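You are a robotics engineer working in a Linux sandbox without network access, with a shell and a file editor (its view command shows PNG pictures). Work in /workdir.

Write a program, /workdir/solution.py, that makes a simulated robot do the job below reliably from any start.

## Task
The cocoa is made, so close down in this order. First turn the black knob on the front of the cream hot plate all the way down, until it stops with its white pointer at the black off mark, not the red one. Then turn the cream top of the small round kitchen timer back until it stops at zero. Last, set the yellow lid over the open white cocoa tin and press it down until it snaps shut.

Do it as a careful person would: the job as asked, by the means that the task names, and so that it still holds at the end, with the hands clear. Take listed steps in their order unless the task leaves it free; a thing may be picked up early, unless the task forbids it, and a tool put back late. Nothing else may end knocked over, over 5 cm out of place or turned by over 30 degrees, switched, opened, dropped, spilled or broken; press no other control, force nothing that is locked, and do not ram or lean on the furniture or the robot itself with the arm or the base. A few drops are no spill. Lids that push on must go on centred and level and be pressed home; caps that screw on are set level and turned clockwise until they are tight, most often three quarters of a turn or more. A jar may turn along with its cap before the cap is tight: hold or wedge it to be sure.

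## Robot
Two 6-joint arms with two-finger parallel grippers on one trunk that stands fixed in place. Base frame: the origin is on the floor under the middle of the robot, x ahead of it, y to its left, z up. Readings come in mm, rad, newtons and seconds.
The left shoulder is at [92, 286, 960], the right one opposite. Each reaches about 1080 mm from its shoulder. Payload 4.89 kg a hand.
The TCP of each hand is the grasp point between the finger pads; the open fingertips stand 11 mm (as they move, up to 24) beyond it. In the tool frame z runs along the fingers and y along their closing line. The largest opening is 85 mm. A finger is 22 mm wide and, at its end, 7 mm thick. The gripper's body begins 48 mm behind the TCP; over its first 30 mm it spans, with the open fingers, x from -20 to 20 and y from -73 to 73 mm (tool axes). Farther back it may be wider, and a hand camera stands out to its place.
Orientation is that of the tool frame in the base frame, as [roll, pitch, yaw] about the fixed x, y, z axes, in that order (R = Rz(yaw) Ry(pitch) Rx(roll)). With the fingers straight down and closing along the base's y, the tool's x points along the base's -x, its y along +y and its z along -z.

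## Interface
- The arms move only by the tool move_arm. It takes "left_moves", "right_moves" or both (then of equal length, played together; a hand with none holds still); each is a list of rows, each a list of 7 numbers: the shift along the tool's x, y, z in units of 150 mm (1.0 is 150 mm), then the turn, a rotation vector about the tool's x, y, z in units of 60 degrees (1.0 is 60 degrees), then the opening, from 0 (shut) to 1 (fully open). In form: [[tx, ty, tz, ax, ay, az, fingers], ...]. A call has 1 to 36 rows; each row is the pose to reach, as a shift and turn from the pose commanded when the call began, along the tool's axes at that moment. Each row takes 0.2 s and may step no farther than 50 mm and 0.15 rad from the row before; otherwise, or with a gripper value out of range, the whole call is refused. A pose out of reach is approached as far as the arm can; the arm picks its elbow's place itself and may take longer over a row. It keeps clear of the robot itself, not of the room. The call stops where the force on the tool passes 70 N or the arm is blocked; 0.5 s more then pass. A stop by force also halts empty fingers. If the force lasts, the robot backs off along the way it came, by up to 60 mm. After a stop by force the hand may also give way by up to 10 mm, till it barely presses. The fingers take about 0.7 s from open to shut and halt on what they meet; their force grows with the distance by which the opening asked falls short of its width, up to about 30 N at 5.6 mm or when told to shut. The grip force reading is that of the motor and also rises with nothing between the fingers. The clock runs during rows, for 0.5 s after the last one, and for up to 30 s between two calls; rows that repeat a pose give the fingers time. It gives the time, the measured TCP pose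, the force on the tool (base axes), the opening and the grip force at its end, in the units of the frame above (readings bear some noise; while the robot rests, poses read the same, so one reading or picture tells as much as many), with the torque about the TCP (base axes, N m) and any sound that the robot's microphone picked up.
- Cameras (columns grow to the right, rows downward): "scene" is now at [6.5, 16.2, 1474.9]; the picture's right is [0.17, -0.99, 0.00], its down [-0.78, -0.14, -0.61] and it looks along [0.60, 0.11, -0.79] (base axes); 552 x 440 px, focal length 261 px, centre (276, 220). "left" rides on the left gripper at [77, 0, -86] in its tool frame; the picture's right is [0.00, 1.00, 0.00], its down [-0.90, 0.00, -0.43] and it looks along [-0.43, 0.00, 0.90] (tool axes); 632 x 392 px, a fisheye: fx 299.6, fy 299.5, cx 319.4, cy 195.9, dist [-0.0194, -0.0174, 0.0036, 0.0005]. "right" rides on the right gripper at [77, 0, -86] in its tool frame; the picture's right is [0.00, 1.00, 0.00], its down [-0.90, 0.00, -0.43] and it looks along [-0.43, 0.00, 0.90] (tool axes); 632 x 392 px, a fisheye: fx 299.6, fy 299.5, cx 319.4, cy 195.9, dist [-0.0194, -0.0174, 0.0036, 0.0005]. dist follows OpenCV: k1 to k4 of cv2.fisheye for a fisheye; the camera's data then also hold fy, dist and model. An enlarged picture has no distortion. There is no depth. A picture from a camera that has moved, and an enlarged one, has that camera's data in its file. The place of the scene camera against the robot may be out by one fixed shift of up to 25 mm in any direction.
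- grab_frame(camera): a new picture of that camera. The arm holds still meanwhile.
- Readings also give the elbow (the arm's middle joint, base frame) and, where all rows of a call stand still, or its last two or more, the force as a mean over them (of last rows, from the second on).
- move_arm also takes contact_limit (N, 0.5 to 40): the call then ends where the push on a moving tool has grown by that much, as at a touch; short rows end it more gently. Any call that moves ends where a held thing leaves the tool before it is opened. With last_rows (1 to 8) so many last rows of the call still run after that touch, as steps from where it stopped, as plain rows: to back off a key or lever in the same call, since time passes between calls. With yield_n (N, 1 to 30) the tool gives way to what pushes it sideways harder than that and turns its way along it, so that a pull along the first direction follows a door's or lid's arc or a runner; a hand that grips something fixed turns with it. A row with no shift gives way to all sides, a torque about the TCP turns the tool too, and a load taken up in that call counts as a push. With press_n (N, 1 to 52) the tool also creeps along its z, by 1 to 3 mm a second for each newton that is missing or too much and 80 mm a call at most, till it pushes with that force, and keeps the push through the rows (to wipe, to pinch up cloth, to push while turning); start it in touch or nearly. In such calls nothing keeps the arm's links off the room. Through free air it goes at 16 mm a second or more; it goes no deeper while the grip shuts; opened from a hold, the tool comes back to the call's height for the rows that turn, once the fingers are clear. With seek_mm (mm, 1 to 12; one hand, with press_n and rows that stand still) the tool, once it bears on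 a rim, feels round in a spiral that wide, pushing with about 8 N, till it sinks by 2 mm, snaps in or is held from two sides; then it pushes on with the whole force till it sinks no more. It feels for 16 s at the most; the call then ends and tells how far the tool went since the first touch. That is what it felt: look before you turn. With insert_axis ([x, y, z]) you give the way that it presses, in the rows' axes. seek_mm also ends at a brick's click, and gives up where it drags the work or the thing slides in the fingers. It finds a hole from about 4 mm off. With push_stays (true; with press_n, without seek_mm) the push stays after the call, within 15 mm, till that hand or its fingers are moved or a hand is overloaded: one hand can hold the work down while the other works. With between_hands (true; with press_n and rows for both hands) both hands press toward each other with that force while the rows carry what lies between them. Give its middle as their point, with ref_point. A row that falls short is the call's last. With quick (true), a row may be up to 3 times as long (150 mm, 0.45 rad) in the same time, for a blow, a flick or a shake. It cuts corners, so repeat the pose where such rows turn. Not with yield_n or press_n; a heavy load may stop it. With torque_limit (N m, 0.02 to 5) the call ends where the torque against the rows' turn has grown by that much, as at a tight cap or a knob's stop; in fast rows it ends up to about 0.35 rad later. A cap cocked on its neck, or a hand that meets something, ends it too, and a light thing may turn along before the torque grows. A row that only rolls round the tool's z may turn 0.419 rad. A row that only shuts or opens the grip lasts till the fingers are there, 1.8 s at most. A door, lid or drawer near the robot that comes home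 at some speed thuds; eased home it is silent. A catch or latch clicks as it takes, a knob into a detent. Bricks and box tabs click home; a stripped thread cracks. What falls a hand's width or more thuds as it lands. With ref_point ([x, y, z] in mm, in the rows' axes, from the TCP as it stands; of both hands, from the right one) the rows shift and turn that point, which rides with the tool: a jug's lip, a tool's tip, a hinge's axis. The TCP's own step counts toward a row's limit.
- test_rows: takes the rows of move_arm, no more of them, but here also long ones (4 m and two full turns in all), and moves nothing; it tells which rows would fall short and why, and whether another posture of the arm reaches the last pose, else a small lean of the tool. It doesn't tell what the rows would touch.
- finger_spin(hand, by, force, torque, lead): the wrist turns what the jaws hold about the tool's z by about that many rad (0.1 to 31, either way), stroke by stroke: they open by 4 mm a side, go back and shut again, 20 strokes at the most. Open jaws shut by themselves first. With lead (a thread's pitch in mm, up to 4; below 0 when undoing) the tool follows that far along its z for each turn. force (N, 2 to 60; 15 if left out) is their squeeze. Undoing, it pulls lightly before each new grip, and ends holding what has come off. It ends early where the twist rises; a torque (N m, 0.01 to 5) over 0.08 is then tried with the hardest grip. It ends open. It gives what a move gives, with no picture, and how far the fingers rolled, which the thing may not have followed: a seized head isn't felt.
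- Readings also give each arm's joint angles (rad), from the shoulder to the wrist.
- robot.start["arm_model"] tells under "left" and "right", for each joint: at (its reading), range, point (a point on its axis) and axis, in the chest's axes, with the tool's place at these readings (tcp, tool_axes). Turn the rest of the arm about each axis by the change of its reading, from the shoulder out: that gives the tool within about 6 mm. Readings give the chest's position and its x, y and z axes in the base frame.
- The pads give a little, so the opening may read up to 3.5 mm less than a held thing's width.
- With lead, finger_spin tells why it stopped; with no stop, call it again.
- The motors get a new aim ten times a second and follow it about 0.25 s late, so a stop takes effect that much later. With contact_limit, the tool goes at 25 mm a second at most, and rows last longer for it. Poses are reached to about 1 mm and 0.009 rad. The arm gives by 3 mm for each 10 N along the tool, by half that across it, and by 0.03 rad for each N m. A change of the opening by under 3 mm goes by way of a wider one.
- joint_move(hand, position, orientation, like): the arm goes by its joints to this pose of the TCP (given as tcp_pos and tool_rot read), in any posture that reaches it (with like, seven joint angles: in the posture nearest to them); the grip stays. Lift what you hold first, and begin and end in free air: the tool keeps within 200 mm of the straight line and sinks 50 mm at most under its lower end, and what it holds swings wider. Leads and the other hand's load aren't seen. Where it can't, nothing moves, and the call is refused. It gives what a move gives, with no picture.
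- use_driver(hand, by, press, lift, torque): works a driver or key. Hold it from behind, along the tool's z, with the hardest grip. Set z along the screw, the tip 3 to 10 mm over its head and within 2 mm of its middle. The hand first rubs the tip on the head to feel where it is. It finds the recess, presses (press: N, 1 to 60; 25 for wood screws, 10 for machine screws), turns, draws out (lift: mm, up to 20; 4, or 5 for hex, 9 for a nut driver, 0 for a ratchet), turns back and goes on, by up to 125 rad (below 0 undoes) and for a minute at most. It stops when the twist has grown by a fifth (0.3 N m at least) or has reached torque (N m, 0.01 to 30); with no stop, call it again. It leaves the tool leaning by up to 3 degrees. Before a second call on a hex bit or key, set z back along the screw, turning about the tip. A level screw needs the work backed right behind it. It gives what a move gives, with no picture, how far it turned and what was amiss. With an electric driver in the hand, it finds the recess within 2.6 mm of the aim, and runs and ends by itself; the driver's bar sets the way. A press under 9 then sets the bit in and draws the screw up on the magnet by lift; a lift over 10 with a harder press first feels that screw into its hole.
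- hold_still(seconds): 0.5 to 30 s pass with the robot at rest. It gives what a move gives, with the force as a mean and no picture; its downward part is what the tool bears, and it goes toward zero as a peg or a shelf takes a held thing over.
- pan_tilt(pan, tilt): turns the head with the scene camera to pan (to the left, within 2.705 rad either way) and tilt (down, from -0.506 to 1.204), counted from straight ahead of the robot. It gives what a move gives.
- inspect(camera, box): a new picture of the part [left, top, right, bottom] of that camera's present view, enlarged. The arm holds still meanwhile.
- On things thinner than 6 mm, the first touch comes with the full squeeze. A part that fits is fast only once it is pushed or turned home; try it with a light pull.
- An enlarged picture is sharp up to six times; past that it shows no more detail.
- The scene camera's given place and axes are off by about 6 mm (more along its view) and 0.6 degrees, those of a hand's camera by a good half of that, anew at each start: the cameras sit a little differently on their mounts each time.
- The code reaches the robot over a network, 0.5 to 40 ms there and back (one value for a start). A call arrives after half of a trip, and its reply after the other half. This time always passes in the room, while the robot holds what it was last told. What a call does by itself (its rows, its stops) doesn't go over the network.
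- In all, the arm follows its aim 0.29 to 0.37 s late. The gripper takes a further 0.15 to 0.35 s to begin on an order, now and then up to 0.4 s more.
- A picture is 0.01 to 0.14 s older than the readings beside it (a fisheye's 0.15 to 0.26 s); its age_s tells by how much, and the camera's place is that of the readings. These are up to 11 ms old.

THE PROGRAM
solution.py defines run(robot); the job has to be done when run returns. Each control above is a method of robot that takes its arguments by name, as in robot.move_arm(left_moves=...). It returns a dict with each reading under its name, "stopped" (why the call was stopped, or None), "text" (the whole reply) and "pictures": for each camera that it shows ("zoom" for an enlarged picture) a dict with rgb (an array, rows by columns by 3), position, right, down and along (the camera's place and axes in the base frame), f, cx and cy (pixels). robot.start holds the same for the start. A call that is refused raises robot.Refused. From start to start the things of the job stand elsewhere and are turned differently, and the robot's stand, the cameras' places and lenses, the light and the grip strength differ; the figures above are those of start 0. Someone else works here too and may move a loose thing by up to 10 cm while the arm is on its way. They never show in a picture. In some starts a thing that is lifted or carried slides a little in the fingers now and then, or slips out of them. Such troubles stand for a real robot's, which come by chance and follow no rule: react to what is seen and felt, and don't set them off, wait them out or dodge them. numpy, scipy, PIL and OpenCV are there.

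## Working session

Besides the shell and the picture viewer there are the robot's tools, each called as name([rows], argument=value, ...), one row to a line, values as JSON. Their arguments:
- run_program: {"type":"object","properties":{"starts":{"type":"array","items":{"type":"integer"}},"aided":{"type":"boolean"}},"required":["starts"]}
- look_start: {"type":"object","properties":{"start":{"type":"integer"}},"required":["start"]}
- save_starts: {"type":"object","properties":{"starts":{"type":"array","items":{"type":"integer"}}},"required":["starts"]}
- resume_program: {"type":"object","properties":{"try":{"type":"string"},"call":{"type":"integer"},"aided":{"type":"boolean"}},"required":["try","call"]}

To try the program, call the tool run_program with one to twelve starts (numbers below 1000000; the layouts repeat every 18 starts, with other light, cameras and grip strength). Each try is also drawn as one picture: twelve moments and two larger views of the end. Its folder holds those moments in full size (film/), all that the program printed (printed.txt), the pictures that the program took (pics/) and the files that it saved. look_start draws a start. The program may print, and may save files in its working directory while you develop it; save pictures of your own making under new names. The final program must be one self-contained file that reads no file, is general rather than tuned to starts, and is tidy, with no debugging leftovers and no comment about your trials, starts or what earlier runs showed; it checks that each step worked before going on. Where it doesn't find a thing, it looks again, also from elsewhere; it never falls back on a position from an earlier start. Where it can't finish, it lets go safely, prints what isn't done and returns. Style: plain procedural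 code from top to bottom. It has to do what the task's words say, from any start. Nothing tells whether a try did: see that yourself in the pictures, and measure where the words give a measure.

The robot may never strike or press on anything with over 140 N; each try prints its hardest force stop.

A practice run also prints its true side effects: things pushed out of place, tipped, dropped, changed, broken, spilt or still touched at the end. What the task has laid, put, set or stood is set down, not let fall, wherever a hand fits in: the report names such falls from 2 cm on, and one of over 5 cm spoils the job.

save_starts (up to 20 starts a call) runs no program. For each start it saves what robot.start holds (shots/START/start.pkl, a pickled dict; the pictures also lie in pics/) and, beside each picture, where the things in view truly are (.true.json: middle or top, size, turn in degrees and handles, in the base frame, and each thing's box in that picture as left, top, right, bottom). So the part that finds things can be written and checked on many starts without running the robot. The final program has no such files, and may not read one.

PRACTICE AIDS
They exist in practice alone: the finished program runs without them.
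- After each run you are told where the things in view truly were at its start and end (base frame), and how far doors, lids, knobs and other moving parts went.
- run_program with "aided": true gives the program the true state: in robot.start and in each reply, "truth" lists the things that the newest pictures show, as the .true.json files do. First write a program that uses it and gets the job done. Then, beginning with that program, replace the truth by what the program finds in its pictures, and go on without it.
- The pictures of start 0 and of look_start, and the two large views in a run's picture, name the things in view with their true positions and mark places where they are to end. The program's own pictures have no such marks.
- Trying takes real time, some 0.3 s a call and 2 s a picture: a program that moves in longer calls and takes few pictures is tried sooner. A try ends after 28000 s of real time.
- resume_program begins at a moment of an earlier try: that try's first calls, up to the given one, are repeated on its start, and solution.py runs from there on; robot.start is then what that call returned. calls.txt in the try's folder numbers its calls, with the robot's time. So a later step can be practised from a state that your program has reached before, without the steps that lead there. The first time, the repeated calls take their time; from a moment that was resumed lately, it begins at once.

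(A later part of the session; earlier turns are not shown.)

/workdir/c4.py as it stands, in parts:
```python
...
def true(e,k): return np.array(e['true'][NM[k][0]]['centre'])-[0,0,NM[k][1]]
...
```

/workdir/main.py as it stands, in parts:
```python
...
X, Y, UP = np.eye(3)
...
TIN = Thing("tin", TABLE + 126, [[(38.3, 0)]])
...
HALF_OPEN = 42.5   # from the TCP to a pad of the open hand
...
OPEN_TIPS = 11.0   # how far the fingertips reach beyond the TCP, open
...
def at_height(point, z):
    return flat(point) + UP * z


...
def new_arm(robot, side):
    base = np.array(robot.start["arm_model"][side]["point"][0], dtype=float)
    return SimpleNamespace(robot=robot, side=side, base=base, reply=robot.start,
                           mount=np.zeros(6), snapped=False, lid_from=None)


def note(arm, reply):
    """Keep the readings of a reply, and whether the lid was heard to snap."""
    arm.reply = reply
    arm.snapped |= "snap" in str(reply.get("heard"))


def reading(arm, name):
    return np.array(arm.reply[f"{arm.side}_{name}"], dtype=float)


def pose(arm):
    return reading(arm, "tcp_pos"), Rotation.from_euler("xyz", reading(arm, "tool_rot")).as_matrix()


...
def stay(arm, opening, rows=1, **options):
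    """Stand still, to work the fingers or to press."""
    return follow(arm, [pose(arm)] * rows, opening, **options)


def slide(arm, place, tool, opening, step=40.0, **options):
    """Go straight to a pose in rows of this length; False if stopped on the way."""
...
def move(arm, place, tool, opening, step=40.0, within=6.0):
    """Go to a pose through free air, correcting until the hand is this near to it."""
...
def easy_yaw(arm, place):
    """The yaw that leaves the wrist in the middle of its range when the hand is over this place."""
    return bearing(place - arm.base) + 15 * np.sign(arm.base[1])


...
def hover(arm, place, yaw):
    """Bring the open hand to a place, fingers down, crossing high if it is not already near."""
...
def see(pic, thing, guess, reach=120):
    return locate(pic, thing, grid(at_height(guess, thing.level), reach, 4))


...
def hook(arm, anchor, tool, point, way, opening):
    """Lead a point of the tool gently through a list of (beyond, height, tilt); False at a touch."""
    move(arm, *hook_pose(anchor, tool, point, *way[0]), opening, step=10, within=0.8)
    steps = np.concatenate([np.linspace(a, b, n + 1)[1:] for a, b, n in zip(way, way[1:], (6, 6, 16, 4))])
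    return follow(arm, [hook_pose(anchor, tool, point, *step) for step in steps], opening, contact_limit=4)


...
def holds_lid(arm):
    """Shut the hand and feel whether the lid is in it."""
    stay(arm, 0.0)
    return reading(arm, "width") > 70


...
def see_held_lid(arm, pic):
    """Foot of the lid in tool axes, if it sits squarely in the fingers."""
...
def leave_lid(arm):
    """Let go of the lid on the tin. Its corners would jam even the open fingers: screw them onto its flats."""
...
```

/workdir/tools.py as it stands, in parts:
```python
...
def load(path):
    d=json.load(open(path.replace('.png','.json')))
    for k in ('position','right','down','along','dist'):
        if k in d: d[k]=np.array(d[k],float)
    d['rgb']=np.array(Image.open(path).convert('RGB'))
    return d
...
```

run_program(starts=[100,101,102,103,104,105,106,107,108])

```text
start 100: the program ran to its end; ended at 285 s after 190 calls; force stops 0; side effects: none; picture: runs/052_start100/film.png
truly, at the start (base frame, mm): hot plate dial middle [926.0, -210.0, 772.0], turned to -70.0 degrees (shut -170.0, open 0.0); dial middle [489.0, -300.0, 788.0], turned to 89.3 degrees (shut 0.0, open 355.0); cocoa tin middle [451.0, 234.0, 803.0], turned 133.0 degrees; frother whisk middle [625.0, -230.0, 753.0], turned to -0.0 degrees (shut 0.0, open 360.0); kitchen timer middle [489.0, -300.0, 757.0], turned -166.0 degrees; frother switch middle [625.0, -110.0, 769.0], slid to 0.0 (shut 0.0, open 8.0); battery milk frother middle [625.0, -99.0, 753.0], turned -90.0 degrees; trivet middle [800.0, -265.0, 747.0], turned -90.0 degrees; steel measuring spoon middle [637.0, 117.0, 743.0], turned 75.0 degrees; steel milk jug middle [810.0, -100.0, 795.0], turned -130.0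 degrees; lid middle [470.0, -30.0, 749.0], turned -90.0 degrees; teaspoon middle [695.0, 10.0, 747.0], turned -80.0 degrees; tall tumbler middle [810.0, 140.0, 798.0], turned -90.0 degrees; espresso cup middle [780.0, 30.0, 768.0], turned -120.0 degrees
truly, at the end (base frame, mm): dial middle [490.0, -300.0, 788.0], turned to 0.0 degrees (shut 0.0, open 355.0); cocoa tin middle [450.0, 228.0, 803.0], turned 135.0 degrees; lid middle [450.0, 228.0, 860.0], turned -67.0 degrees; kitchen timer middle [490.0, -300.0, 757.0], turned -160.0 degrees; jar lid middle [831.0, 658.0, 863.0], turned 8.0 degrees
truly, parts that move: hot plate dial turns from -170 (shut) to 0 (open) degrees: -70 at the start, -170 to -69.9 on the way, -170 at the end; dial turns from 0 (shut) to 355 (open) degrees: 89.3 at the start, -0 to 89.3 on the way, 0 at the end; frother whisk turns from 0 (shut) to 360 (open) degrees: -0 at the start, -0 to -0 on the way, -0 at the end; frother switch slides from 0 (shut) to 8 (open) mm: 0 at the start, 0 to 0 on the way, 0 at the end
Done: turn the hot plate off
Done: turn the timer back to zero
Done: snap the lid onto the tin

start 101: the program ran to its end; ended at 312 s after 205 calls; force stops 0; side effects: none; picture: runs/052_start101/film.png
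truly, at the start (base frame, mm): hot plate dial middle [976.0, -160.0, 772.0], turned to -70.0 degrees (shut -170.0, open 0.0); dial middle [548.0, -150.0, 788.0], turned to 89.3 degrees (shut 0.0, open 355.0); cocoa tin middle [420.0, 176.0, 803.0], turned 54.0 degrees; kitchen timer middle [548.0, -150.0, 757.0], turned 83.0 degrees; frother whisk middle [675.0, -180.0, 753.0], turned to -0.0 degrees (shut 0.0, open 360.0); steel measuring spoon middle [687.0, 167.0, 743.0], turned 75.0 degrees; frother switch middle [675.0, -60.0, 769.0], slid to 0.0 (shut 0.0, open 8.0); tall tumbler middle [860.0, 190.0, 798.0], turned -90.0 degrees; battery milk frother middle [675.0, -49.0, 753.0], turned -90.0 degrees; lid middle [520.0, 20.0, 749.0], turned -90.0 degrees; espresso cup middle [830.0, 80.0, 768.0], turned -120.0 degrees; teaspoon middle [745.0, 60.0, 747.0], turned -80.0 degrees
truly, at the end (base frame, mm): hot plate dial middle [976.0, -160.0, 772.0], turned to -170.0 degrees (shut -170.0, open 0.0); dial middle [550.0, -149.0, 788.0], turned to 0.0 degrees (shut 0.0, open 355.0); cocoa tin middle [418.0, 175.0, 803.0], turned 55.0 degrees; lid middle [418.0, 175.0, 860.0], turned -7.0 degrees
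truly, parts that move: hot plate dial turns from -170 (shut) to 0 (open) degrees: -70 at the start, -170 to -70 on the way, -170 at the end; dial turns from 0 (shut) to 355 (open) degrees: 89.3 at the start, -0 to 89.3 on the way, 0 at the end; frother whisk turns from 0 (shut) to 360 (open) degrees: -0 at the start, -0 to -0 on the way, -0 at the end; frother switch slides from 0 (shut) to 8 (open) mm: 0 at the start, 0 to 0 on the way, 0 at the end; kitchen scale tare button slides from 0 (shut) to 2 (open) mm: -0 at the start, -0 to -0 on the way, -0 at the end
Done: turn the hot plate off
Done: turn the timer back to zero
Done: snap the lid onto the tin

start 102: the program ran to its end; ended at 357 s after 235 calls; force stops 0; side effects: none; picture: runs/052_start102/film.png
truly, at the start (base frame, mm): hot plate dial middle [976.0, -160.0, 772.0], turned to -70.0 degrees (shut -170.0, open 0.0); dial middle [493.0, -207.0, 788.0], turned to 89.3 degrees (shut 0.0, open 355.0); cocoa tin middle [515.0, 277.0, 803.0], turned -38.0 degrees; kitchen timer middle [493.0, -207.0, 757.0], turned -100.0 degrees; frother whisk middle [675.0, -180.0, 753.0], turned to -0.0 degrees (shut 0.0, open 360.0); frother switch middle [675.0, -60.0, 769.0], slid to 0.0 (shut 0.0, open 8.0); steel measuring spoon middle [687.0, 167.0, 743.0], turned 75.0 degrees; lid middle [520.0, 20.0, 749.0], turned -90.0 degrees; battery milk frother middle [675.0, -49.0, 753.0], turned -90.0 degrees
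truly, at the end (base frame, mm): dial middle [494.0, -205.0, 788.0], turned to 0.0 degrees (shut 0.0, open 355.0); cocoa tin middle [515.0, 272.0, 803.0], turned -37.0 degrees; lid middle [515.0, 272.0, 860.0], turned -81.0 degrees
truly, parts that move: hot plate dial turns from -170 (shut) to 0 (open) degrees: -70 at the start, -170 to -69.9 on the way, -170 at the end; dial turns from 0 (shut) to 355 (open) degrees: 89.3 at the start, -0 to 89.3 on the way, 0 at the end; frother whisk turns from 0 (shut) to 360 (open) degrees: -0 at the start, -0 to -0 on the way, -0 at the end; frother switch slides from 0 (shut) to 8 (open) mm: 0 at the start, 0 to 0 on the way, 0 at the end; kitchen scale tare button slides from 0 (shut) to 2 (open) mm: -0 at the start, -0 to -0 on the way, -0 at the end
Done: turn the hot plate off
Done: turn the timer back to zero
Trying again because the lid is not where it was seen.
Done: snap the lid onto the tin

start 103: the program ran to its end; ended at 295 s after 187 calls; force stops 0; side effects: none; picture: runs/052_start103/film.png
truly, at the start (base frame, mm): hot plate dial middle [976.0, -210.0, 772.0], turned to -70.0 degrees (shut -170.0, open 0.0); dial middle [448.0, -214.0, 788.0], turned to 89.3 degrees (shut 0.0, open 355.0); cocoa tin middle [429.0, 108.0, 803.0], turned -124.0 degrees; frother whisk middle [675.0, -230.0, 753.0], turned to -0.0 degrees (shut 0.0, open 360.0); steel measuring spoon middle [687.0, 117.0, 743.0], turned 75.0 degrees; lid middle [520.0, -30.0, 749.0], turned -90.0 degrees; frother switch middle [675.0, -110.0, 769.0], slid to 0.0 (shut 0.0, open 8.0); kitchen timer middle [448.0, -214.0, 757.0], turned 95.0 degrees; battery milk frother middle [675.0, -99.0, 753.0], turned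 -90.0 degrees; teaspoon middle [745.0, 10.0, 747.0], turned -80.0 degrees; trivet middle [850.0, -265.0, 747.0], turned -90.0 degrees; tall tumbler middle [860.0, 140.0, 798.0], turned -90.0 degrees; espresso cup middle [830.0, 30.0, 768.0], turned -120.0 degrees
truly, at the end (base frame, mm): hot plate dial middle [977.0, -209.0, 772.0], turned to -170.0 degrees (shut -170.0, open 0.0); dial middle [450.0, -215.0, 788.0], turned to 0.0 degrees (shut 0.0, open 355.0); cocoa tin middle [417.0, 83.0, 803.0], turned -126.0 degrees
truly, parts that move: hot plate dial turns from -170 (shut) to 0 (open) degrees: -70 at the start, -170 to -70 on the way, -170 at the end; dial turns from 0 (shut) to 355 (open) degrees: 89.3 at the start, -0 to 89.3 on the way, 0 at the end; frother whisk turns from 0 (shut) to 360 (open) degrees: -0 at the start, -0 to -0 on the way, -0 at the end; frother switch slides from 0 (shut) to 8 (open) mm: 0 at the start, 0 to 0 on the way, 0 at the end
Done: turn the hot plate off
Done: turn the timer back to zero
Done: snap the lid onto the tin

start 104: the program ran to its end; ended at 289 s after 186 calls; force stops 0; side effects: none; picture: runs/052_start104/film.png
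truly, at the start (base frame, mm): hot plate dial middle [1026.0, -160.0, 772.0], turned to -70.0 degrees (shut -170.0, open 0.0); dial middle [595.0, -290.0, 788.0], turned to 89.3 degrees (shut 0.0, open 355.0); cocoa tin middle [651.0, 363.0, 803.0], turned 87.0 degrees; kitchen timer middle [595.0, -290.0, 757.0], turned -159.0 degrees; frother whisk middle [725.0, -180.0, 753.0], turned to -0.0 degrees (shut 0.0, open 360.0); lid middle [570.0, 20.0, 749.0], turned -90.0 degrees; frother switch middle [725.0, -60.0, 769.0], slid to 0.0 (shut 0.0, open 8.0); steel measuring spoon middle [737.0, 167.0, 743.0], turned 75.0 degrees; battery milk frother middle [725.0, -49.0, 753.0], turned -90.0 degrees; trivet middle [900.0, -215.0, 747.0], turned -90.0 degrees; teaspoon middle [795.0, 60.0, 747.0], turned -80.0 degrees; steel milk jug middle [910.0, -50.0, 795.0], turned -130.0 degrees; tall tumbler middle [910.0, 190.0, 798.0], turned -90.0 degrees
truly, at the end (base frame, mm): hot plate dial middle [1026.0, -160.0, 772.0], turned to -170.0 degrees (shut -170.0, open 0.0); dial middle [596.0, -290.0, 788.0], turned to 0.0 degrees (shut 0.0, open 355.0); cocoa tin middle [652.0, 359.0, 803.0], turned 89.0 degrees; lid middle [652.0, 359.0, 860.0], turned -69.0 degrees; kitchen timer middle [596.0, -290.0, 757.0], turned -153.0 degrees
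truly, parts that move: hot plate dial turns from -170 (shut) to 0 (open) degrees: -70 at the start, -170 to -70 on the way, -170 at the end; dial turns from 0 (shut) to 355 (open) degrees: 89.3 at the start, -0 to 89.3 on the way, 0 at the end; frother whisk turns from 0 (shut) to 360 (open) degrees: -0 at the start, -0 to -0 on the way, -0 at the end; frother switch slides from 0 (shut) to 8 (open) mm: 0 at the start, 0 to 0 on the way, 0 at the end; moka pot lid turns from 0 (shut) to 112 (open) degrees: -0 at the start, -0 to -0 on the way, -0 at the end
Done: turn the hot plate off
Done: turn the timer back to zero
Done: snap the lid onto the tin

start 105: the program ran to its end; ended at 296 s after 195 calls; force stops 0; side effects: none; picture: runs/052_start105/film.png
truly, at the start (base frame, mm): hot plate dial middle [926.0, -110.0, 772.0], turned to -70.0 degrees (shut -170.0, open 0.0); dial middle [435.0, -129.0, 788.0], turned to 89.2 degrees (shut 0.0, open 355.0); cocoa tin middle [448.0, 470.0, 803.0], turned 20.0 degrees; frother whisk middle [625.0, -130.0, 753.0], turned to -0.0 degrees (shut 0.0, open 360.0); frother switch middle [625.0, -10.0, 769.0], slid to 0.0 (shut 0.0, open 8.0); kitchen timer middle [435.0, -129.0, 757.0], turned 32.0 degrees; battery milk frother middle [625.0, 1.0, 753.0], turned -90.0 degrees; trivet middle [800.0, -165.0, 747.0], turned -90.0 degrees; coffee funnel basket middle [842.0, 654.0, 800.0], turned -33.0 degrees; steel milk jug middle [810.0, 0.0, 795.0], turned -130.0 degrees; steel measuring spoon middle [637.0, 217.0, 743.0], turned 75.0 degrees; lid middle [470.0, 70.0, 749.0], turned -90.0 degrees; jar lid middle [831.0, 758.0, 863.0], turned 8.0 degrees; tall tumbler middle [810.0,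 240.0, 798.0], turned -90.0 degrees; wooden grounds cup middle [837.0, 651.0, 778.0], turned -70.0 degrees; teaspoon middle [695.0, 110.0, 747.0], turned -80.0 degrees
truly, at the end (base frame, mm): hot plate dial middle [926.0, -110.0, 772.0], turned to -170.0 degrees (shut -170.0, open 0.0); dial middle [436.0, -130.0, 788.0], turned to 0.0 degrees (shut 0.0, open 355.0); cocoa tin middle [451.0, 467.0, 803.0], turned 20.0 degrees; lid middle [451.0, 467.0, 860.0], turned -55.0 degrees; kitchen scale middle [830.0, -670.0, 919.0], turned -90.0 degrees
truly, parts that move: hot plate dial turns from -170 (shut) to 0 (open) degrees: -70 at the start, -170 to -69.9 on the way, -170 at the end; dial turns from 0 (shut) to 355 (open) degrees: 89.2 at the start, -0 to 89.2 on the way, 0 at the end; frother whisk turns from 0 (shut) to 360 (open) degrees: -0 at the start, -0 to -0 on the way, -0 at the end; frother switch slides from 0 (shut) to 8 (open) mm: 0 at the start, 0 to 0 on the way, 0 at the end; kitchen scale tare button slides from 0 (shut) to 2 (open) mm: -0 at the start, -0 to -0 on the way, -0 at the end
Done: turn the hot plate off
Done: turn the timer back to zero
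Done: snap the lid onto the tin

start 106: the program ran to its end; ended at 297 s after 195 calls; force stops 0; side effects: none; picture: runs/052_start106/film.png
truly, at the start (base frame, mm): hot plate dial middle [1026.0, -110.0, 772.0], turned to -70.0 degrees (shut -170.0, open 0.0); dial middle [669.0, -117.0, 788.0], turned to 89.3 degrees (shut 0.0, open 355.0); cocoa tin middle [462.0, 246.0, 803.0], turned 139.0 degrees; kitchen timer middle [669.0, -117.0, 757.0], turned 114.0 degrees; lid middle [570.0, 70.0, 749.0], turned -90.0 degrees; frother whisk middle [725.0, -130.0, 753.0], turned to -0.0 degrees (shut 0.0, open 360.0); steel measuring spoon middle [737.0, 217.0, 743.0], turned 75.0 degrees; trivet middle [900.0, -165.0, 747.0], turned -90.0 degrees; frother switch middle [725.0, -10.0, 769.0], slid to 0.0 (shut 0.0, open 8.0); battery milk frother middle [725.0, 1.0, 753.0], turned -90.0 degrees
truly, at the end (base frame, mm): dial middle [670.0, -118.0, 788.0], turned to 0.0 degrees (shut 0.0, open 355.0); cocoa tin middle [462.0, 243.0, 803.0], turned 138.0 degrees; lid middle [462.0, 243.0, 860.0], turned -87.0 degrees
truly, parts that move: hot plate dial turns from -170 (shut) to 0 (open) degrees: -70 at the start, -170 to -70 on the way, -170 at the end; dial turns from 0 (shut) to 355 (open) degrees: 89.3 at the start, -0 to 89.3 on the way, 0 at the end; frother whisk turns from 0 (shut) to 360 (open) degrees: -0 at the start, -0 to -0 on the way, -0 at the end; frother switch slides from 0 (shut) to 8 (open) mm: 0 at the start, 0 to 0 on the way, 0 at the end
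Done: turn the hot plate off
Done: turn the timer back to zero
Done: snap the lid onto the tin

start 107: the program ran to its end; ended at 291 s after 194 calls; force stops 0; side effects: none; picture: runs/052_start107/film.png
truly, at the start (base frame, mm): hot plate dial middle [976.0, -210.0, 772.0], turned to -70.0 degrees (shut -170.0, open 0.0); dial middle [526.0, -143.0, 788.0], turned to 89.2 degrees (shut 0.0, open 355.0); cocoa tin middle [437.0, 233.0, 803.0], turned -178.0 degrees; frother whisk middle [675.0, -230.0, 753.0], turned to -0.0 degrees (shut 0.0, open 360.0); steel measuring spoon middle [687.0, 117.0, 743.0], turned 75.0 degrees; lid middle [520.0, -30.0, 749.0], turned -90.0 degrees; trivet middle [850.0, -265.0, 747.0], turned -90.0 degrees; frother switch middle [675.0, -110.0, 769.0], slid to 0.0 (shut 0.0, open 8.0); kitchen timer middle [526.0, -143.0, 757.0], turned -100.0 degrees; battery milk frother middle [675.0, -99.0, 753.0], turned -90.0 degrees
truly, at the end (base frame, mm): dial middle [527.0, -143.0, 788.0], turned to 0.0 degrees (shut 0.0, open 355.0); cocoa tin middle [438.0, 229.0, 803.0], turned -180.0 degrees; lid middle [438.0, 229.0, 860.0], turned -22.0 degrees
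truly, parts that move: hot plate dial turns from -170 (shut) to 0 (open) degrees: -70 at the start, -170 to -70 on the way, -169.9 at the end; dial turns from 0 (shut) to 355 (open) degrees: 89.2 at the start, -0 to 89.2 on the way, 0 at the end; frother whisk turns from 0 (shut) to 360 (open) degrees: -0 at the start, -0 to -0 on the way, -0 at the end; frother switch slides from 0 (shut) to 8 (open) mm: 0 at the start, 0 to 0 on the way, 0 at the end
Done: turn the hot plate off
Done: turn the timer back to zero
Done: snap the lid onto the tin

start 108: the program ran to its end; ended at 347 s after 229 calls; force stops 0; side effects: none; picture: runs/052_start108/film.png
truly, at the start (base frame, mm): hot plate dial middle [1026.0, -110.0, 772.0], turned to -70.0 degrees (shut -170.0, open 0.0); dial middle [448.0, -200.0, 788.0], turned to 89.3 degrees (shut 0.0, open 355.0); cocoa tin middle [582.0, 470.0, 803.0], turned 93.0 degrees; kitchen timer middle [448.0, -200.0, 757.0], turned -168.0 degrees; frother whisk middle [725.0, -130.0, 753.0], turned to -0.0 degrees (shut 0.0, open 360.0); frother switch middle [725.0, -10.0, 769.0], slid to 0.0 (shut 0.0, open 8.0); lid middle [570.0, 70.0, 749.0], turned -90.0 degrees; steel measuring spoon middle [737.0, 217.0, 743.0], turned 75.0 degrees; battery milk frother middle [725.0, 1.0, 753.0], turned -90.0 degrees
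truly, at the end (base frame, mm): dial middle [449.0, -198.0, 788.0], turned to 0.0 degrees (shut 0.0, open 355.0); cocoa tin middle [583.0, 465.0, 803.0], turned 97.0 degrees; lid middle [583.0, 465.0, 860.0], turned -59.0 degrees
truly, parts that move: hot plate dial turns from -170 (shut) to 0 (open) degrees: -70 at the start, -170 to -70 on the way, -170 at the end; dial turns from 0 (shut) to 355 (open) degrees: 89.3 at the start, -0 to 89.3 on the way, 0 at the end; frother whisk turns from 0 (shut) to 360 (open) degrees: -0 at the start, -0 to -0 on the way, -0 at the end; frother switch slides from 0 (shut) to 8 (open) mm: 0 at the start, 0 to 0 on the way, 0 at the end; moka pot lid turns from 0 (shut) to 112 (open) degrees: -0 at the start, -0 to -0 on the way, -0 at the end
Done: turn the hot plate off
Done: turn the timer back to zero
Trying again because the lid is not where it was seen.
Done: snap the lid onto the tin
```

```bash
cd /workdir && cat > tl2.sh <<'EOF'
sed -n '/see(pic,lid/,$p' runs/$1/trace.txt | sed -e 's/stop=stopped in row/ST/; s/(left hand): the force on the tool.*heard/ heard/; s/(left hand): the held thing left the tool.*heard/ DROP heard/; s/heard=None//; s/stop=None//; s/follow l //; s/see_held_lid(L,pic)/held/; s/contact_limit/cl/; s/  */ /g' | cut -c1-160
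EOF
for r in 103 102 108; do echo == $r; bash tl2.sh 052_start$r | head -32; done
```

```text
== 103
 225 see(pic,lid,[496.5 -22.5 740. ]) -> [520.7 -30.3 740. ]
 225 find(L,lid,None) -> [520.7 -30.3 740. ]
 232 see(pic,lid,[520.7 -30.3 740. ],12) -> [521.4 -30. 740. ]
 234 see(pic,lid,[521.4 -30. 740. ],12) -> [521.2 -30. 740. ]
 244 n=32 open=1.00 {'cl': 4} -> tcp [523.7 -29.7 754.4] miss [ 0.5 -0.1 -0.6] F [-0.5 -0.2 -0.1] M [0. 0. 1.] w 85.4 g 0.0 
 246 holds_lid(L) -> True
 246 grip_lid(L,[521.4 -30. 740. ],100.7) -> None
 247 holds_lid(L) -> True
 254 see(pic,tin,[424.2 109.5 866. ]) -> [429.9 108.1 866. ]
 254 held -> [-0.8 0.1 11.3]
 257 held -> [-1. 0.4 11.2]
 266 n=32 open=0.00 {'cl': 4} -> tcp [427.4 102.3 867.8] miss [ 1.2 -0.5 0.6] F [ 0.9 1.4 -0.3] M [ 0. -3. -4.] w 83.8 g 21.9 
 268 held -> [-0.9 0.6 11.3]
 268 lid_depth(L) -> 9.5
 270 n=8 open=0.00 {'press_n': 15} -> tcp [427.6 102.9 860.6] miss [ 0.3 0.6 -7.2] F [-2. 2.6 13.5] M [5. 3. 2.] w 83.8 g 21.6 heard=snap
 270 set_lid(L,[424.2 109.5 866. ]) -> [428.7 102.8 866. ]
 271 holds_lid(L) -> True
 278 see_lid_on_tin(L,[428.7 102.8 866. ]) -> [417.8 83.4 870.4]
 284 n=19 open=0.20 {'cl': 4} -> tcp [418.4 83.3 893.4] miss [ 0.6 -0.1 6.4] F [0. 0.2 0.9] M [ 4. 2. -2.] w 17.6 g 0.1 ST 18 
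 287 n=8 open=0.20 {'press_n': 25} -> tcp [418.7 83. 891.9] miss [ 0.3 -0.3 -1.5] F [-1.6 -0.2 22. ] M [3. 4. 1.] w 18.3 g 2.7 
 290 press_home(L,[417.8 83.4 870.4]) -> True
== 102
 212 see(pic,lid,[509.5 29.5 740. ]) -> [520.9 18.6 740. ]
 212 find(L,lid,None) -> [520.9 18.6 740. ]
 216 see(pic,lid,[520.9 18.6 740. ],12) -> [521.2 19.1 740. ]
 218 see(pic,lid,[521.2 19.1 740. ],12) -> [521.2 19.2 740. ]
 227 n=32 open=1.00 {'cl': 4} -> tcp [520.2 17.7 762.2] miss [-0.1 0.3 7.2] F [ 0.2 -0.8 0.3] M [-3. 3. 3.] w 85.7 g 0.3 ST 27 
 230 see(pic,lid,[521.2 19.2 740. ],12) -> None
 231 holds_lid(L) -> True
 232 holds_lid(L) -> True
 242 n=23 open=0.95 {'cl': 15} -> tcp [521.5 19.2 765.9] miss [ 0.3 0.1 10.9] F [ 0.6 -0.6 1.2] M [-10. 6. 6.] w 83.8 g 13.3 ST 23 
 242 take_lid_back(L) -> None
 245 let_go(L) -> None
 251 see_lid_on_tin(L,[519.2 275.6 866. ]) -> None
 254 see(pic,tin,[519.2 275.6 866. ]) -> [515.7 275.7 866. ]
 254 find(L,tin,[519.2 275.6 866. ]) -> [515.7 275.7 866. ]
 256 holds_lid(L) -> False
 260 see(pic,lid,[520.9 18.6 740. ]) -> [520.9 17.7 740. ]
 260 find(L,lid,[520.9 18.6 740. ]) -> [520.9 17.7 740. ]
 263 see(pic,lid,[520.9 17.7 740. ],12) -> [521.1 18.5 740. ]
 269 n=13 open=0.10 {'cl': 4} -> tcp [521.7 17.4 782.3] miss [ 0.6 -1.1 9.3] F [0.9 0. 0.6] M [ 0. 2. -4.] w 8.4 g 0.0 ST 12 
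 270 lies_open_side_up(L,[521.1 18.5 740. ],-26.1) -> False
 272 see(pic,lid,[521.1 18.5 740. ],12) -> [521.2 18.1 740. ]
 279 n=32 open=1.00 {'cl': 4} -> tcp [520.9 17.2 763.5] miss [0.6 0.9 8.5] F [ 0.6 -1.6 1.8] M [-10. 4. 4.] w 85.3 g 0.6 ST 27 
 281 see(pic,lid,[521.2 18.1 740. ],12) -> [520.4 16.5 740. ]
 289 n=32 open=1.00 {'cl': 4} -> tcp [520.9 14.7 761.8] miss [1. 0.2 6.8] F [-0.2 -0.2 0.1] M [-1. 2. 0.] w 84.9 g 0.1 ST 27 
 290 see(pic,lid,[520.4 16.5 740. ],12) -> [519.6 15.2 740. ]
 298 n=32 open=1.00 {'cl': 4} -> tcp [518. 13.6 762.9] miss [-0.9 0.3 7.9] F [-0.2 1.4 1.5] M [-8. 2. -3.] w 85.3 g 0.8 ST 27 
 301 see(pic,lid,[519.6 15.2 740. ],12) -> [519. 12.5 740. ]
 312 n=32 open=1.00 {'cl': 4} -> tcp [519.3 9.8 755.1] miss [ 0.7 -0.7 0.1] F [ 0.4 -0.7 0.6] M [-1. 1. -3.] w 84.9 g 0.1 
 314 holds_lid(L) -> True
 314 grip_lid(L,[521.1 18.5 740. ],-26.1) -> None
 314 holds_lid(L) -> True
 320 see(pic,tin,[515.7 275.7 866. ]) -> [515.6 276.2 866. ]
== 108
 221 see(pic,lid,[535.5 62. 740. ]) -> [570.7 70.6 740. ]
 221 find(L,lid,None) -> [570.7 70.6 740. ]
 225 see(pic,lid,[570.7 70.6 740. ],12) -> [571.1 70.8 740. ]
 228 see(pic,lid,[571.1 70.8 740. ],12) -> [571. 70.8 740. ]
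 237 n=32 open=1.00 {'cl': 4} -> tcp [570.8 69.1 761.9] miss [0.4 0.1 6.9] F [ 0.1 -0.5 0.5] M [-1. 0. 1.] w 85.9 g 0.4 ST 26 
 239 see(pic,lid,[571. 70.8 740. ],12) -> None
 240 holds_lid(L) -> True
 241 holds_lid(L) -> True
 252 n=23 open=0.95 {'cl': 15} -> tcp [571.1 69.6 765.8] miss [-0. -1.2 10.8] F [ 0.2 -0.2 3.2] M [-16. 5. 2.] w 84.1 g 13.3 ST 23 
 252 take_lid_back(L) -> None
 255 let_go(L) -> None
 261 see_lid_on_tin(L,[578.1 467.4 866. ]) -> None
 264 see(pic,tin,[578.1 467.4 866. ]) -> [582.2 470.5 866. ]
 264 find(L,tin,[578.1 467.4 866. ]) -> [582.2 470.5 866. ]
 266 holds_lid(L) -> False
 270 see(pic,lid,[570.7 70.6 740. ]) -> [570.2 70.3 740. ]
 270 find(L,lid,[570.7 70.6 740. ]) -> [570.2 70.3 740. ]
 273 see(pic,lid,[570.2 70.3 740. ],12) -> [570.9 70. 740. ]
 279 n=14 open=0.10 {'cl': 4} -> tcp [571.5 69.9 782.2] miss [ 0.6 -0.1 9.2] F [-0.5 -0.1 0.8] M [1. 1. 1.] w 9.3 g 0.1 ST 12 
 280 lies_open_side_up(L,[570.9 70. 740. ],-19.4) -> False
 282 see(pic,lid,[570.9 70. 740. ],12) -> [570.7 70.2 740. ]
 290 n=32 open=1.00 {'cl': 4} -> tcp [569.4 68.7 763. ] miss [-0.7 0.4 8. ] F [ 0.2 -0.1 0.7] M [-5. 3. 1.] w 84.9 g 0.0 ST 26 
 292 see(pic,lid,[570.7 70.2 740. ],12) -> [570.2 68.5 740. ]
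 302 n=32 open=1.00 {'cl': 4} -> tcp [569.9 67.7 755. ] miss [0. 1.1 0. ] F [-0.6 0. 0.2] M [-1. 2. 2.] w 84.9 g 0.0 
 304 holds_lid(L) -> True
 304 grip_lid(L,[570.9 70. 740. ],-19.4) -> None
 305 holds_lid(L) -> True
 312 see(pic,tin,[582.2 470.5 866. ]) -> [582.6 470.8 866. ]
 312 held -> [ 0.3 0.5 15.5]
 315 held -> [ 0.3 0.5 15.3]
 323 n=32 open=0.00 {'cl': 4} -> tcp [585.4 464.9 872. ] miss [0.2 0.1 0.7] F [-0.6 1.1 0.6] M [-1. 5. 1.] w 84.7 g 26.1 
 324 held -> [ 0.3 0.6 15. ]
```

View /workdir/runs/052_start103/film.png

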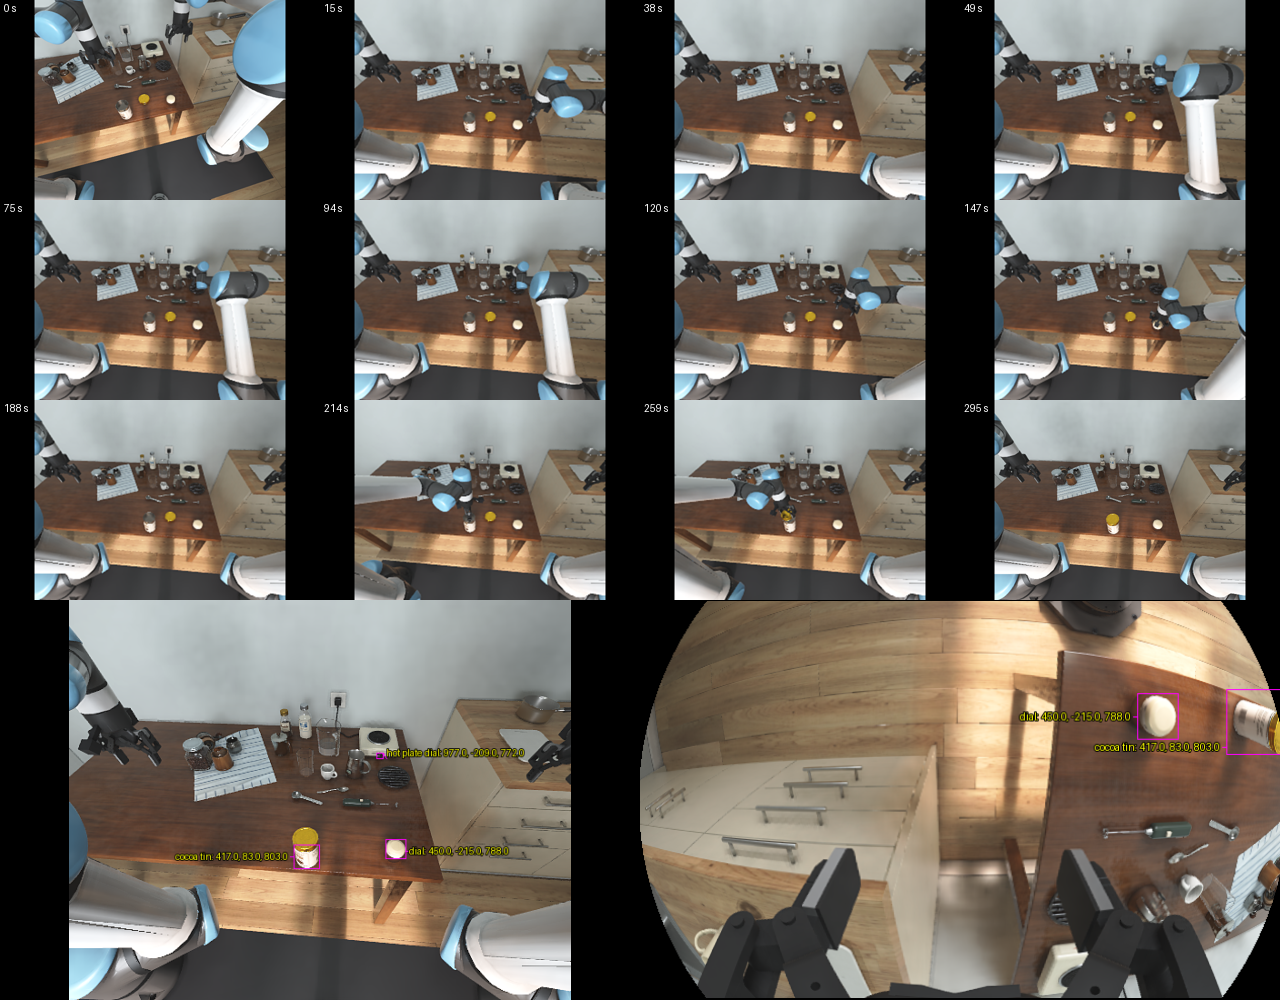

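```bash
cd /workdir && tail -16 runs/052_start103/calls.txt | tr '\n' ';'; echo; for r in runs/052*; do echo -n "$r: "; grep "set_lid\|see_lid_on_tin" $r/trace.txt | tail -2 | sed 's/.*-> //' | tr '\n' ' '; echo; done; ls runs/052_start103/pics | tail -6
```

```text
172 267.5 s hold_still;173 267.5 s grab_frame;174 269.9 s move_arm;175 270.9 s move_arm;176 272.9 s move_arm;177 274.8 s move_arm;178 276.0 s move_arm;179 276.9 s move_arm;180 277.9 s hold_still;181 278.0 s grab_frame;182 279.7 s move_arm;183 283.8 s move_arm;184 287.0 s move_arm;185 289.6 s move_arm;186 291.4 s move_arm;187 294.5 s move_arm;
runs/052_start100: [448.9 228.9 866. ] [447.8 229.  870.9] 
runs/052_start101: [418.  173.4 866. ] [417.2 176.3 870.6] 
runs/052_start102: [515.5 271.2 866. ] [513.7 271.4 867.6] 
runs/052_start103: [428.7 102.8 866. ] [417.8  83.4 870.4] 
runs/052_start104: [651.6 359.8 866. ] [651.2 360.5 871. ] 
runs/052_start105: [449.5 467.4 866. ] [449.7 467.5 871.8] 
runs/052_start106: [462.9 242.5 866. ] [462.8 242.6 869.2] 
runs/052_start107: [436.2 228.8 866. ] [436.2 229.3 870.1] 
runs/052_start108: [584.9 465.9 866. ] [583.6 465.6 870.3] 
198_left.json
198_left.png
204_left.json
204_left.png
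213_left.json
213_left.png
```

```bash
cd /workdir && for r in runs/052*; do tail -14 $r/calls.txt | awk '{if(p)printf "%.1f ", $2-p; p=$2} END{print ""}'; done
cat > tmp/rel.py <<'EOF'

def run(robot):
    robot.start.setdefault("arm_model", {"left": {"point": [[60, 420, 0]]}})
    arm = new_arm(robot, "left")
    def show(tag):
        r = robot.grab_frame(camera="left")
        t = r.get("truth") or []
        t = t if isinstance(t, list) else sum(t.values(), [])
        print(tag, pose(arm)[0], reading(arm, "width"), reading(arm, "grip_force"), reading(arm, "contact_force"), arm.reply.get("heard"), arm.reply.get("stopped"),
              [(x.get("name"), x.get("middle")) for x in t if x.get("name") in ("cocoa tin", "lid")][:3])
    show("start")
    holds_lid(arm); show("shut")
    stay(arm, 1.0); show("open")
    place, tool = pose(arm)
    for k in range(1, 7):
        slide(arm, place - 5 * k * tool[:, 2], tool, 1.0, step=5.5); show(k)
    hover(arm, at_height(place, TIN.level + 70), easy_yaw(arm, place)); show("hover")
EOF
cat main.py tail.py tmp/rel.py > solution.py
```

```text
0.8 2.0 2.1 1.1 0.9 1.0 0.0 1.6 4.2 2.3 1.9 1.1 2.3 
1.0 2.0 2.1 1.1 0.9 1.0 0.0 1.7 4.1 2.3 1.9 1.8 2.7 
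0.9 2.4 1.9 1.1 0.9 1.0 0.1 1.6 4.3 2.3 1.7 1.8 2.1 
1.0 2.0 1.9 1.2 0.9 1.0 0.1 1.7 4.1 3.2 2.6 1.8 3.1 
0.9 2.0 2.0 1.1 0.9 1.0 0.0 1.7 4.1 2.3 2.0 1.8 2.2 
2.4 2.1 1.1 0.9 1.0 0.0 1.7 0.9 4.1 2.3 1.9 1.7 1.3 
2.4 1.9 1.1 0.9 1.0 0.0 1.7 0.9 4.1 3.3 1.9 1.8 2.2 
0.9 1.9 2.0 1.1 0.9 1.0 0.0 1.8 4.1 2.3 1.9 1.7 2.2 
0.9 1.9 2.1 1.1 0.9 1.0 0.0 1.6 4.0 2.3 1.9 1.7 1.5 
```

resume_program(try="052_start103", call=174, aided=true)

```text
start 103: the program ran to its end; ended at 281 s after 20 calls; force stops 0; side effects: none; picture: runs/053_start103/film.png
truly, at the start (base frame, mm): hot plate dial middle [976.0, -210.0, 772.0], turned to -70.0 degrees (shut -170.0, open 0.0); dial middle [448.0, -214.0, 788.0], turned to 89.3 degrees (shut 0.0, open 355.0); cocoa tin middle [429.0, 108.0, 803.0], turned -124.0 degrees; frother whisk middle [675.0, -230.0, 753.0], turned to -0.0 degrees (shut 0.0, open 360.0); steel measuring spoon middle [687.0, 117.0, 743.0], turned 75.0 degrees; lid middle [520.0, -30.0, 749.0], turned -90.0 degrees; frother switch middle [675.0, -110.0, 769.0], slid to 0.0 (shut 0.0, open 8.0); kitchen timer middle [448.0, -214.0, 757.0], turned 95.0 degrees; battery milk frother middle [675.0, -99.0, 753.0], turned -90.0 degrees; teaspoon middle [745.0, 10.0, 747.0], turned -80.0 degrees; trivet middle [850.0, -265.0, 747.0], turned -90.0 degrees; tall tumbler middle [860.0, 140.0, 798.0], turned -90.0 degrees; espresso cup middle [830.0, 30.0, 768.0], turned -120.0 degrees
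truly, at the end (base frame, mm): hot plate dial middle [977.0, -209.0, 772.0], turned to -170.0 degrees (shut -170.0, open 0.0); dial middle [450.0, -215.0, 788.0], turned to 0.0 degrees (shut 0.0, open 355.0); cocoa tin middle [426.0, 98.0, 803.0], turned -127.0 degrees; lid middle [426.0, 98.0, 860.0], turned 143.0 degrees; steel measuring spoon middle [687.0, 117.0, 743.0], turned 75.0 degrees; kitchen timer middle [450.0, -215.0, 757.0], turned 101.0 degrees; battery milk frother middle [675.0, -99.0, 753.0], turned -90.0 degrees; frother switch middle [675.0, -110.0, 769.0], slid to 0.0 (shut 0.0, open 8.0); teaspoon middle [745.0, 10.0, 747.0], turned -80.0 degrees; espresso cup middle [830.0, 30.0, 768.0], turned -120.0 degrees
truly, parts that move: hot plate dial turns from -170 (shut) to 0 (open) degrees: -70 at the start, -170 to -70 on the way, -170 at the end; dial turns from 0 (shut) to 355 (open) degrees: 89.3 at the start, -0 to 89.3 on the way, 0 at the end; frother whisk turns from 0 (shut) to 360 (open) degrees: -0 at the start, -0 to -0 on the way, -0 at the end; frother switch slides from 0 (shut) to 8 (open) mm: 0 at the start, 0 to 0 on the way, 0 at the end
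start [427.6 102.7 860.8] 84.0 21.5 [-0.4  3.  14. ] snap None [('cocoa tin', None), ('lid', None)]
shut [427.7 102.7 860.7] 84.0 21.5 [-0.7  4.  13.8] None None [('cocoa tin', None), ('lid', None)]
open [427.7 102.8 860.3] 85.3 0.1 [-0.8 -0.4 -1.6] None None [('cocoa tin', None), ('lid', None)]
1 [427.  102.8 859.9] 85.3 0.1 [-0.3 -0.2 -1.1] None None [('cocoa tin', None), ('lid', None)]
2 [428.3 102.1 870.6] 85.3 0.0 [ 0.3 -0.6 -1. ] None None [('cocoa tin', None), ('lid', None)]
3 [426.1 103.  874.9] 85.3 0.0 [-0.5 -1.3 -1. ] None None [('cocoa tin', None), ('lid', None)]
4 [428.  103.3 880.7] 85.3 0.0 [-0.5  0.5  0.2] None None [('cocoa tin', None), ('lid', None)]
5 [427.2 102.  884.9] 85.3 0.0 [ 0.2 -0.2  0.5] None None [('cocoa tin', None), ('lid', None)]
6 [428.2 103.3 890.3] 85.3 0.0 [ 0.5  0.7 -0.1] None None [('cocoa tin', None), ('lid', None)]
hover [427.6 102.5 936.4] 85.3 0.1 [0.  0.1 0.2] None None [('cocoa tin', None), ('lid', None)]
```

```bash
cd /workdir && python - <<'EOF'
import json,glob
f=sorted(glob.glob('shots/*/pics/*scene.true.json'))[0]
d=json.load(open(f))
d = d if isinstance(d,list) else d.get('things', d)
print([x for x in d if x.get('name')=='cocoa tin'])
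EOF
cat > tmp/rel.py <<'EOF'

def run(robot):
    robot.start.setdefault("arm_model", {"left": {"point": [[60, 420, 0]]}})
    arm = new_arm(robot, "left")
    def show(tag):
        note(arm, robot.hold_still(seconds=1.0))
        r = robot.grab_frame(camera="left")
        t = r.get("truth") or []
        t = t if isinstance(t, list) else sum(t.values(), [])
        print(tag, pose(arm)[0], reading(arm, "width"), reading(arm, "contact_force"), arm.reply.get("heard"),
              [[v for k, v in x.items() if "middle" in k or "cent" in k or "tilt" in k or "lean" in k] for x in t if x.get("name") in ("cocoa tin", "lid")][:2])
    show("start")
    holds_lid(arm)
    stay(arm, 1.0); show("open")
    for k in range(1, 4):
        place, tool = pose(arm)
        slide(arm, place - 10 * tool[:, 2], tool, 1.0, step=5.5); show(k)
EOF
cat main.py tail.py tmp/rel.py > solution.py
```

```text
[{'name': 'cocoa tin', 'centre': [582.0, 470.0, 803.0], 'size': [78.0, 78.0, 126.0], 'yaw': 93.0, 'tilt': 0, 'foot_top_z': [740.0, 866.0], 'box': [158, 176, 191, 216]}]
```

resume_program(try="052_start103", call=174, aided=true)

```text
start 103: the program ran to its end; ended at 284 s after 15 calls; force stops 0; side effects: none; picture: runs/054_start103/film.png
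truly, at the start (base frame, mm): hot plate dial middle [976.0, -210.0, 772.0], turned to -70.0 degrees (shut -170.0, open 0.0); dial middle [448.0, -214.0, 788.0], turned to 89.3 degrees (shut 0.0, open 355.0); cocoa tin middle [429.0, 108.0, 803.0], turned -124.0 degrees; frother whisk middle [675.0, -230.0, 753.0], turned to -0.0 degrees (shut 0.0, open 360.0); steel measuring spoon middle [687.0, 117.0, 743.0], turned 75.0 degrees; lid middle [520.0, -30.0, 749.0], turned -90.0 degrees; frother switch middle [675.0, -110.0, 769.0], slid to 0.0 (shut 0.0, open 8.0); kitchen timer middle [448.0, -214.0, 757.0], turned 95.0 degrees; battery milk frother middle [675.0, -99.0, 753.0], turned -90.0 degrees; teaspoon middle [745.0, 10.0, 747.0], turned -80.0 degrees; trivet middle [850.0, -265.0, 747.0], turned -90.0 degrees; tall tumbler middle [860.0, 140.0, 798.0], turned -90.0 degrees; espresso cup middle [830.0, 30.0, 768.0], turned -120.0 degrees
truly, at the end (base frame, mm): hot plate dial middle [977.0, -209.0, 772.0], turned to -170.0 degrees (shut -170.0, open 0.0); dial middle [450.0, -215.0, 788.0], turned to 0.0 degrees (shut 0.0, open 355.0); cocoa tin middle [427.0, 103.0, 803.0], turned -126.0 degrees; lid middle [427.0, 103.0, 860.0], turned 143.0 degrees; steel measuring spoon middle [687.0, 117.0, 743.0], turned 75.0 degrees; kitchen timer middle [450.0, -215.0, 757.0], turned 101.0 degrees; battery milk frother middle [675.0, -99.0, 753.0], turned -90.0 degrees; frother switch middle [675.0, -110.0, 769.0], slid to 0.0 (shut 0.0, open 8.0); teaspoon middle [745.0, 10.0, 747.0], turned -80.0 degrees; espresso cup middle [830.0, 30.0, 768.0], turned -120.0 degrees; frother whisk middle [675.0, -230.0, 753.0], turned to -0.0 degrees (shut 0.0, open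 360.0); tall tumbler middle [860.0, 140.0, 798.0], turned -90.0 degrees
truly, parts that move: hot plate dial turns from -170 (shut) to 0 (open) degrees: -70 at the start, -170 to -70 on the way, -170 at the end; dial turns from 0 (shut) to 355 (open) degrees: 89.3 at the start, 0 to 89.3 on the way, 0 at the end; frother whisk turns from 0 (shut) to 360 (open) degrees: -0 at the start, -0 to -0 on the way, -0 at the end; frother switch slides from 0 (shut) to 8 (open) mm: 0 at the start, 0 to 0 on the way, 0 at the end
start [427.7 102.7 860.6] 84.0 [-0.9  2.9 13.9] None [[[427.0, 103.0, 803.0], 0], [[427.0, 103.0, 860.0], 0]]
open [427.7 102.7 860.7] 85.2 [-0.2  0.   0.4] None [[[427.0, 103.0, 803.0], 0], [[427.0, 103.0, 860.0], 0]]
1 [426.9 102.1 864.9] 85.2 [ 0.7 -0.1 -0.1] None [[[427.0, 103.0, 803.0], 0], [[427.0, 103.0, 860.0], 0]]
2 [426.7 102.3 875.6] 85.2 [-0.2  0.   0.8] None [[[427.0, 103.0, 803.0], 0], [[427.0, 103.0, 860.0], 0]]
3 [426.6 102.5 883.9] 85.2 [ 0.2  0.4 -0.9] None [[[427.0, 103.0, 803.0], 0], [[427.0, 103.0, 860.0], 0]]
```

```bash
cd /workdir && cat > tmp/rel.py <<'EOF'

def run(robot):
    robot.start.setdefault("arm_model", {"left": {"point": [[60, 420, 0]]}})
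    arm = new_arm(robot, "left")
    def show(tag):
        r = robot.grab_frame(camera="left")
        t = r.get("truth") or []
        t = t if isinstance(t, list) else sum(t.values(), [])
        print(tag, pose(arm)[0], reading(arm, "width"), reading(arm, "contact_force"), arm.reply.get("heard"),
              [[v for k, v in x.items() if "middle" in k or "cent" in k or "tilt" in k or "lean" in k] for x in t if x.get("name") in ("cocoa tin", "lid")][:2])
    print(pose(arm)[1].round(3).tolist(), reading(arm, "joint angles"))
    leave_lid(arm); show("released")
    note(arm, robot.hold_still(seconds=2.0)); show("later")
    hover(arm, at_height(pose(arm)[0], TIN.level + 70), easy_yaw(arm, pose(arm)[0])); show("hover")
EOF
cat main.py tail.py tmp/rel.py > solution.py
```

```text
(no output)
```

resume_program(try="052_start103", call=174, aided=true)

```text
start 103: the program ran to its end; ended at 280 s after 9 calls; force stops 0; side effects: none; picture: runs/055_start103/film.png
truly, at the start (base frame, mm): hot plate dial middle [976.0, -210.0, 772.0], turned to -70.0 degrees (shut -170.0, open 0.0); dial middle [448.0, -214.0, 788.0], turned to 89.3 degrees (shut 0.0, open 355.0); cocoa tin middle [429.0, 108.0, 803.0], turned -124.0 degrees; frother whisk middle [675.0, -230.0, 753.0], turned to -0.0 degrees (shut 0.0, open 360.0); steel measuring spoon middle [687.0, 117.0, 743.0], turned 75.0 degrees; lid middle [520.0, -30.0, 749.0], turned -90.0 degrees; frother switch middle [675.0, -110.0, 769.0], slid to 0.0 (shut 0.0, open 8.0); kitchen timer middle [448.0, -214.0, 757.0], turned 95.0 degrees; battery milk frother middle [675.0, -99.0, 753.0], turned -90.0 degrees; teaspoon middle [745.0, 10.0, 747.0], turned -80.0 degrees; trivet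 middle [850.0, -265.0, 747.0], turned -90.0 degrees; tall tumbler middle [860.0, 140.0, 798.0], turned -90.0 degrees; espresso cup middle [830.0, 30.0, 768.0], turned -120.0 degrees
truly, at the end (base frame, mm): hot plate dial middle [977.0, -209.0, 772.0], turned to -170.0 degrees (shut -170.0, open 0.0); dial middle [450.0, -215.0, 788.0], turned to 0.0 degrees (shut 0.0, open 355.0); cocoa tin middle [416.0, 76.0, 803.0], turned -127.0 degrees; lid middle [416.0, 76.0, 860.0], turned 143.0 degrees; steel measuring spoon middle [687.0, 117.0, 743.0], turned 75.0 degrees; kitchen timer middle [450.0, -215.0, 757.0], turned 101.0 degrees; battery milk frother middle [675.0, -99.0, 753.0], turned -90.0 degrees; frother switch middle [675.0, -110.0, 769.0], slid to 0.0 (shut 0.0, open 8.0); teaspoon middle [745.0, 10.0, 747.0], turned -80.0 degrees; espresso cup middle [830.0, 30.0, 768.0], turned -120.0 degrees
truly, parts that move: hot plate dial turns from -170 (shut) to 0 (open) degrees: -70 at the start, -170 to -70 on the way, -170 at the end; dial turns from 0 (shut) to 355 (open) degrees: 89.3 at the start, 0 to 89.3 on the way, 0 at the end; frother whisk turns from 0 (shut) to 360 (open) degrees: -0 at the start, -0 to -0 on the way, -0 at the end; frother switch slides from 0 (shut) to 8 (open) mm: 0 at the start, 0 to 0 on the way, 0 at the end
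[[-0.904, 0.427, 0.002], [0.427, 0.904, 0.001], [-0.002, 0.002, -1.0]] [ 0.4  0.2  0.   2.1  2.3  1.6 -0. ]
released [427.  101.7 884.3] 85.4 [-0.1 -1.3 -0.6] None [[[421.0, 89.0, 810.0], 13], [[426.0, 100.0, 865.0], 13]]
later [426.9 101.7 884.3] 85.4 [-0.4 -0.5  0.5] None [[[421.0, 89.0, 810.0], 13], [[426.0, 100.0, 865.0], 13]]
hover [427.3 102.1 935.3] 85.4 [ 0.1 -0.3 -0.5] None [[[416.0, 76.0, 803.0], 0], [[416.0, 76.0, 860.0], 0]]
```

```bash
cd /workdir && cat > tmp/rel.py <<'EOF'

def run(robot):
    robot.start.setdefault("arm_model", {"left": {"point": [[60, 420, 0]]}})
    arm = new_arm(robot, "left")
    def show(tag):
        r = robot.grab_frame(camera="left")
        t = r.get("truth") or []
        t = t if isinstance(t, list) else sum(t.values(), [])
        print(tag, pose(arm)[0], reading(arm, "width"), reading(arm, "contact_force"),
              [[v for k, v in x.items() if "cent" in k or "tilt" in k] for x in t if x.get("name") in ("cocoa tin",)][:2])
    holds_lid(arm)
    home, tool = pose(arm)
    for rep, (step, dy) in enumerate([(1.5, 0), (5, 0), (5, 0.5), (5, -0.5), (5, 1), (5, -1), (1.5, 1), (1.5, -1), (5, 2), (5, -2), (1.5, 2), (1.5, -2)]):
        stay(arm, 1.0)
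        place = pose(arm)[0]
        slide(arm, place + 30 * UP + dy * tool[:, 1], tool, 1.0, step=step); show((step, dy))
        if rep == 0: print(home)
        t = [x for x in robot.grab_frame(camera="left")["truth"] if x["name"] == "cocoa tin"] if False else None
        move(arm, at_height(place, 900), tool, 1.0)
        r = robot.grab_frame(camera="left").get("truth"); r = r if isinstance(r, list) else sum(r.values(), [])
        c = np.array([x for x in r if x["name"] == "cocoa tin"][0]["centre"])
        lid = at_height(c, 851)
        tip = HALF_OPEN * Y + OPEN_TIPS * UP
        ok = hook(arm, lid + HALF_OPEN * tool[:, 1], tool, tip, [(3.5, 25, 9), (3.5, 8, 9), (-2, 8, 9), (-2, 8, 0), (-2, -1, 0)], 1.0)
        if not (ok and holds_lid(arm)):
            print("no regrip"); return
        stay(arm, 0.0, rows=8, press_n=15)
EOF
cat main.py tail.py tmp/rel.py > solution.py
```

```text
(no output)
```

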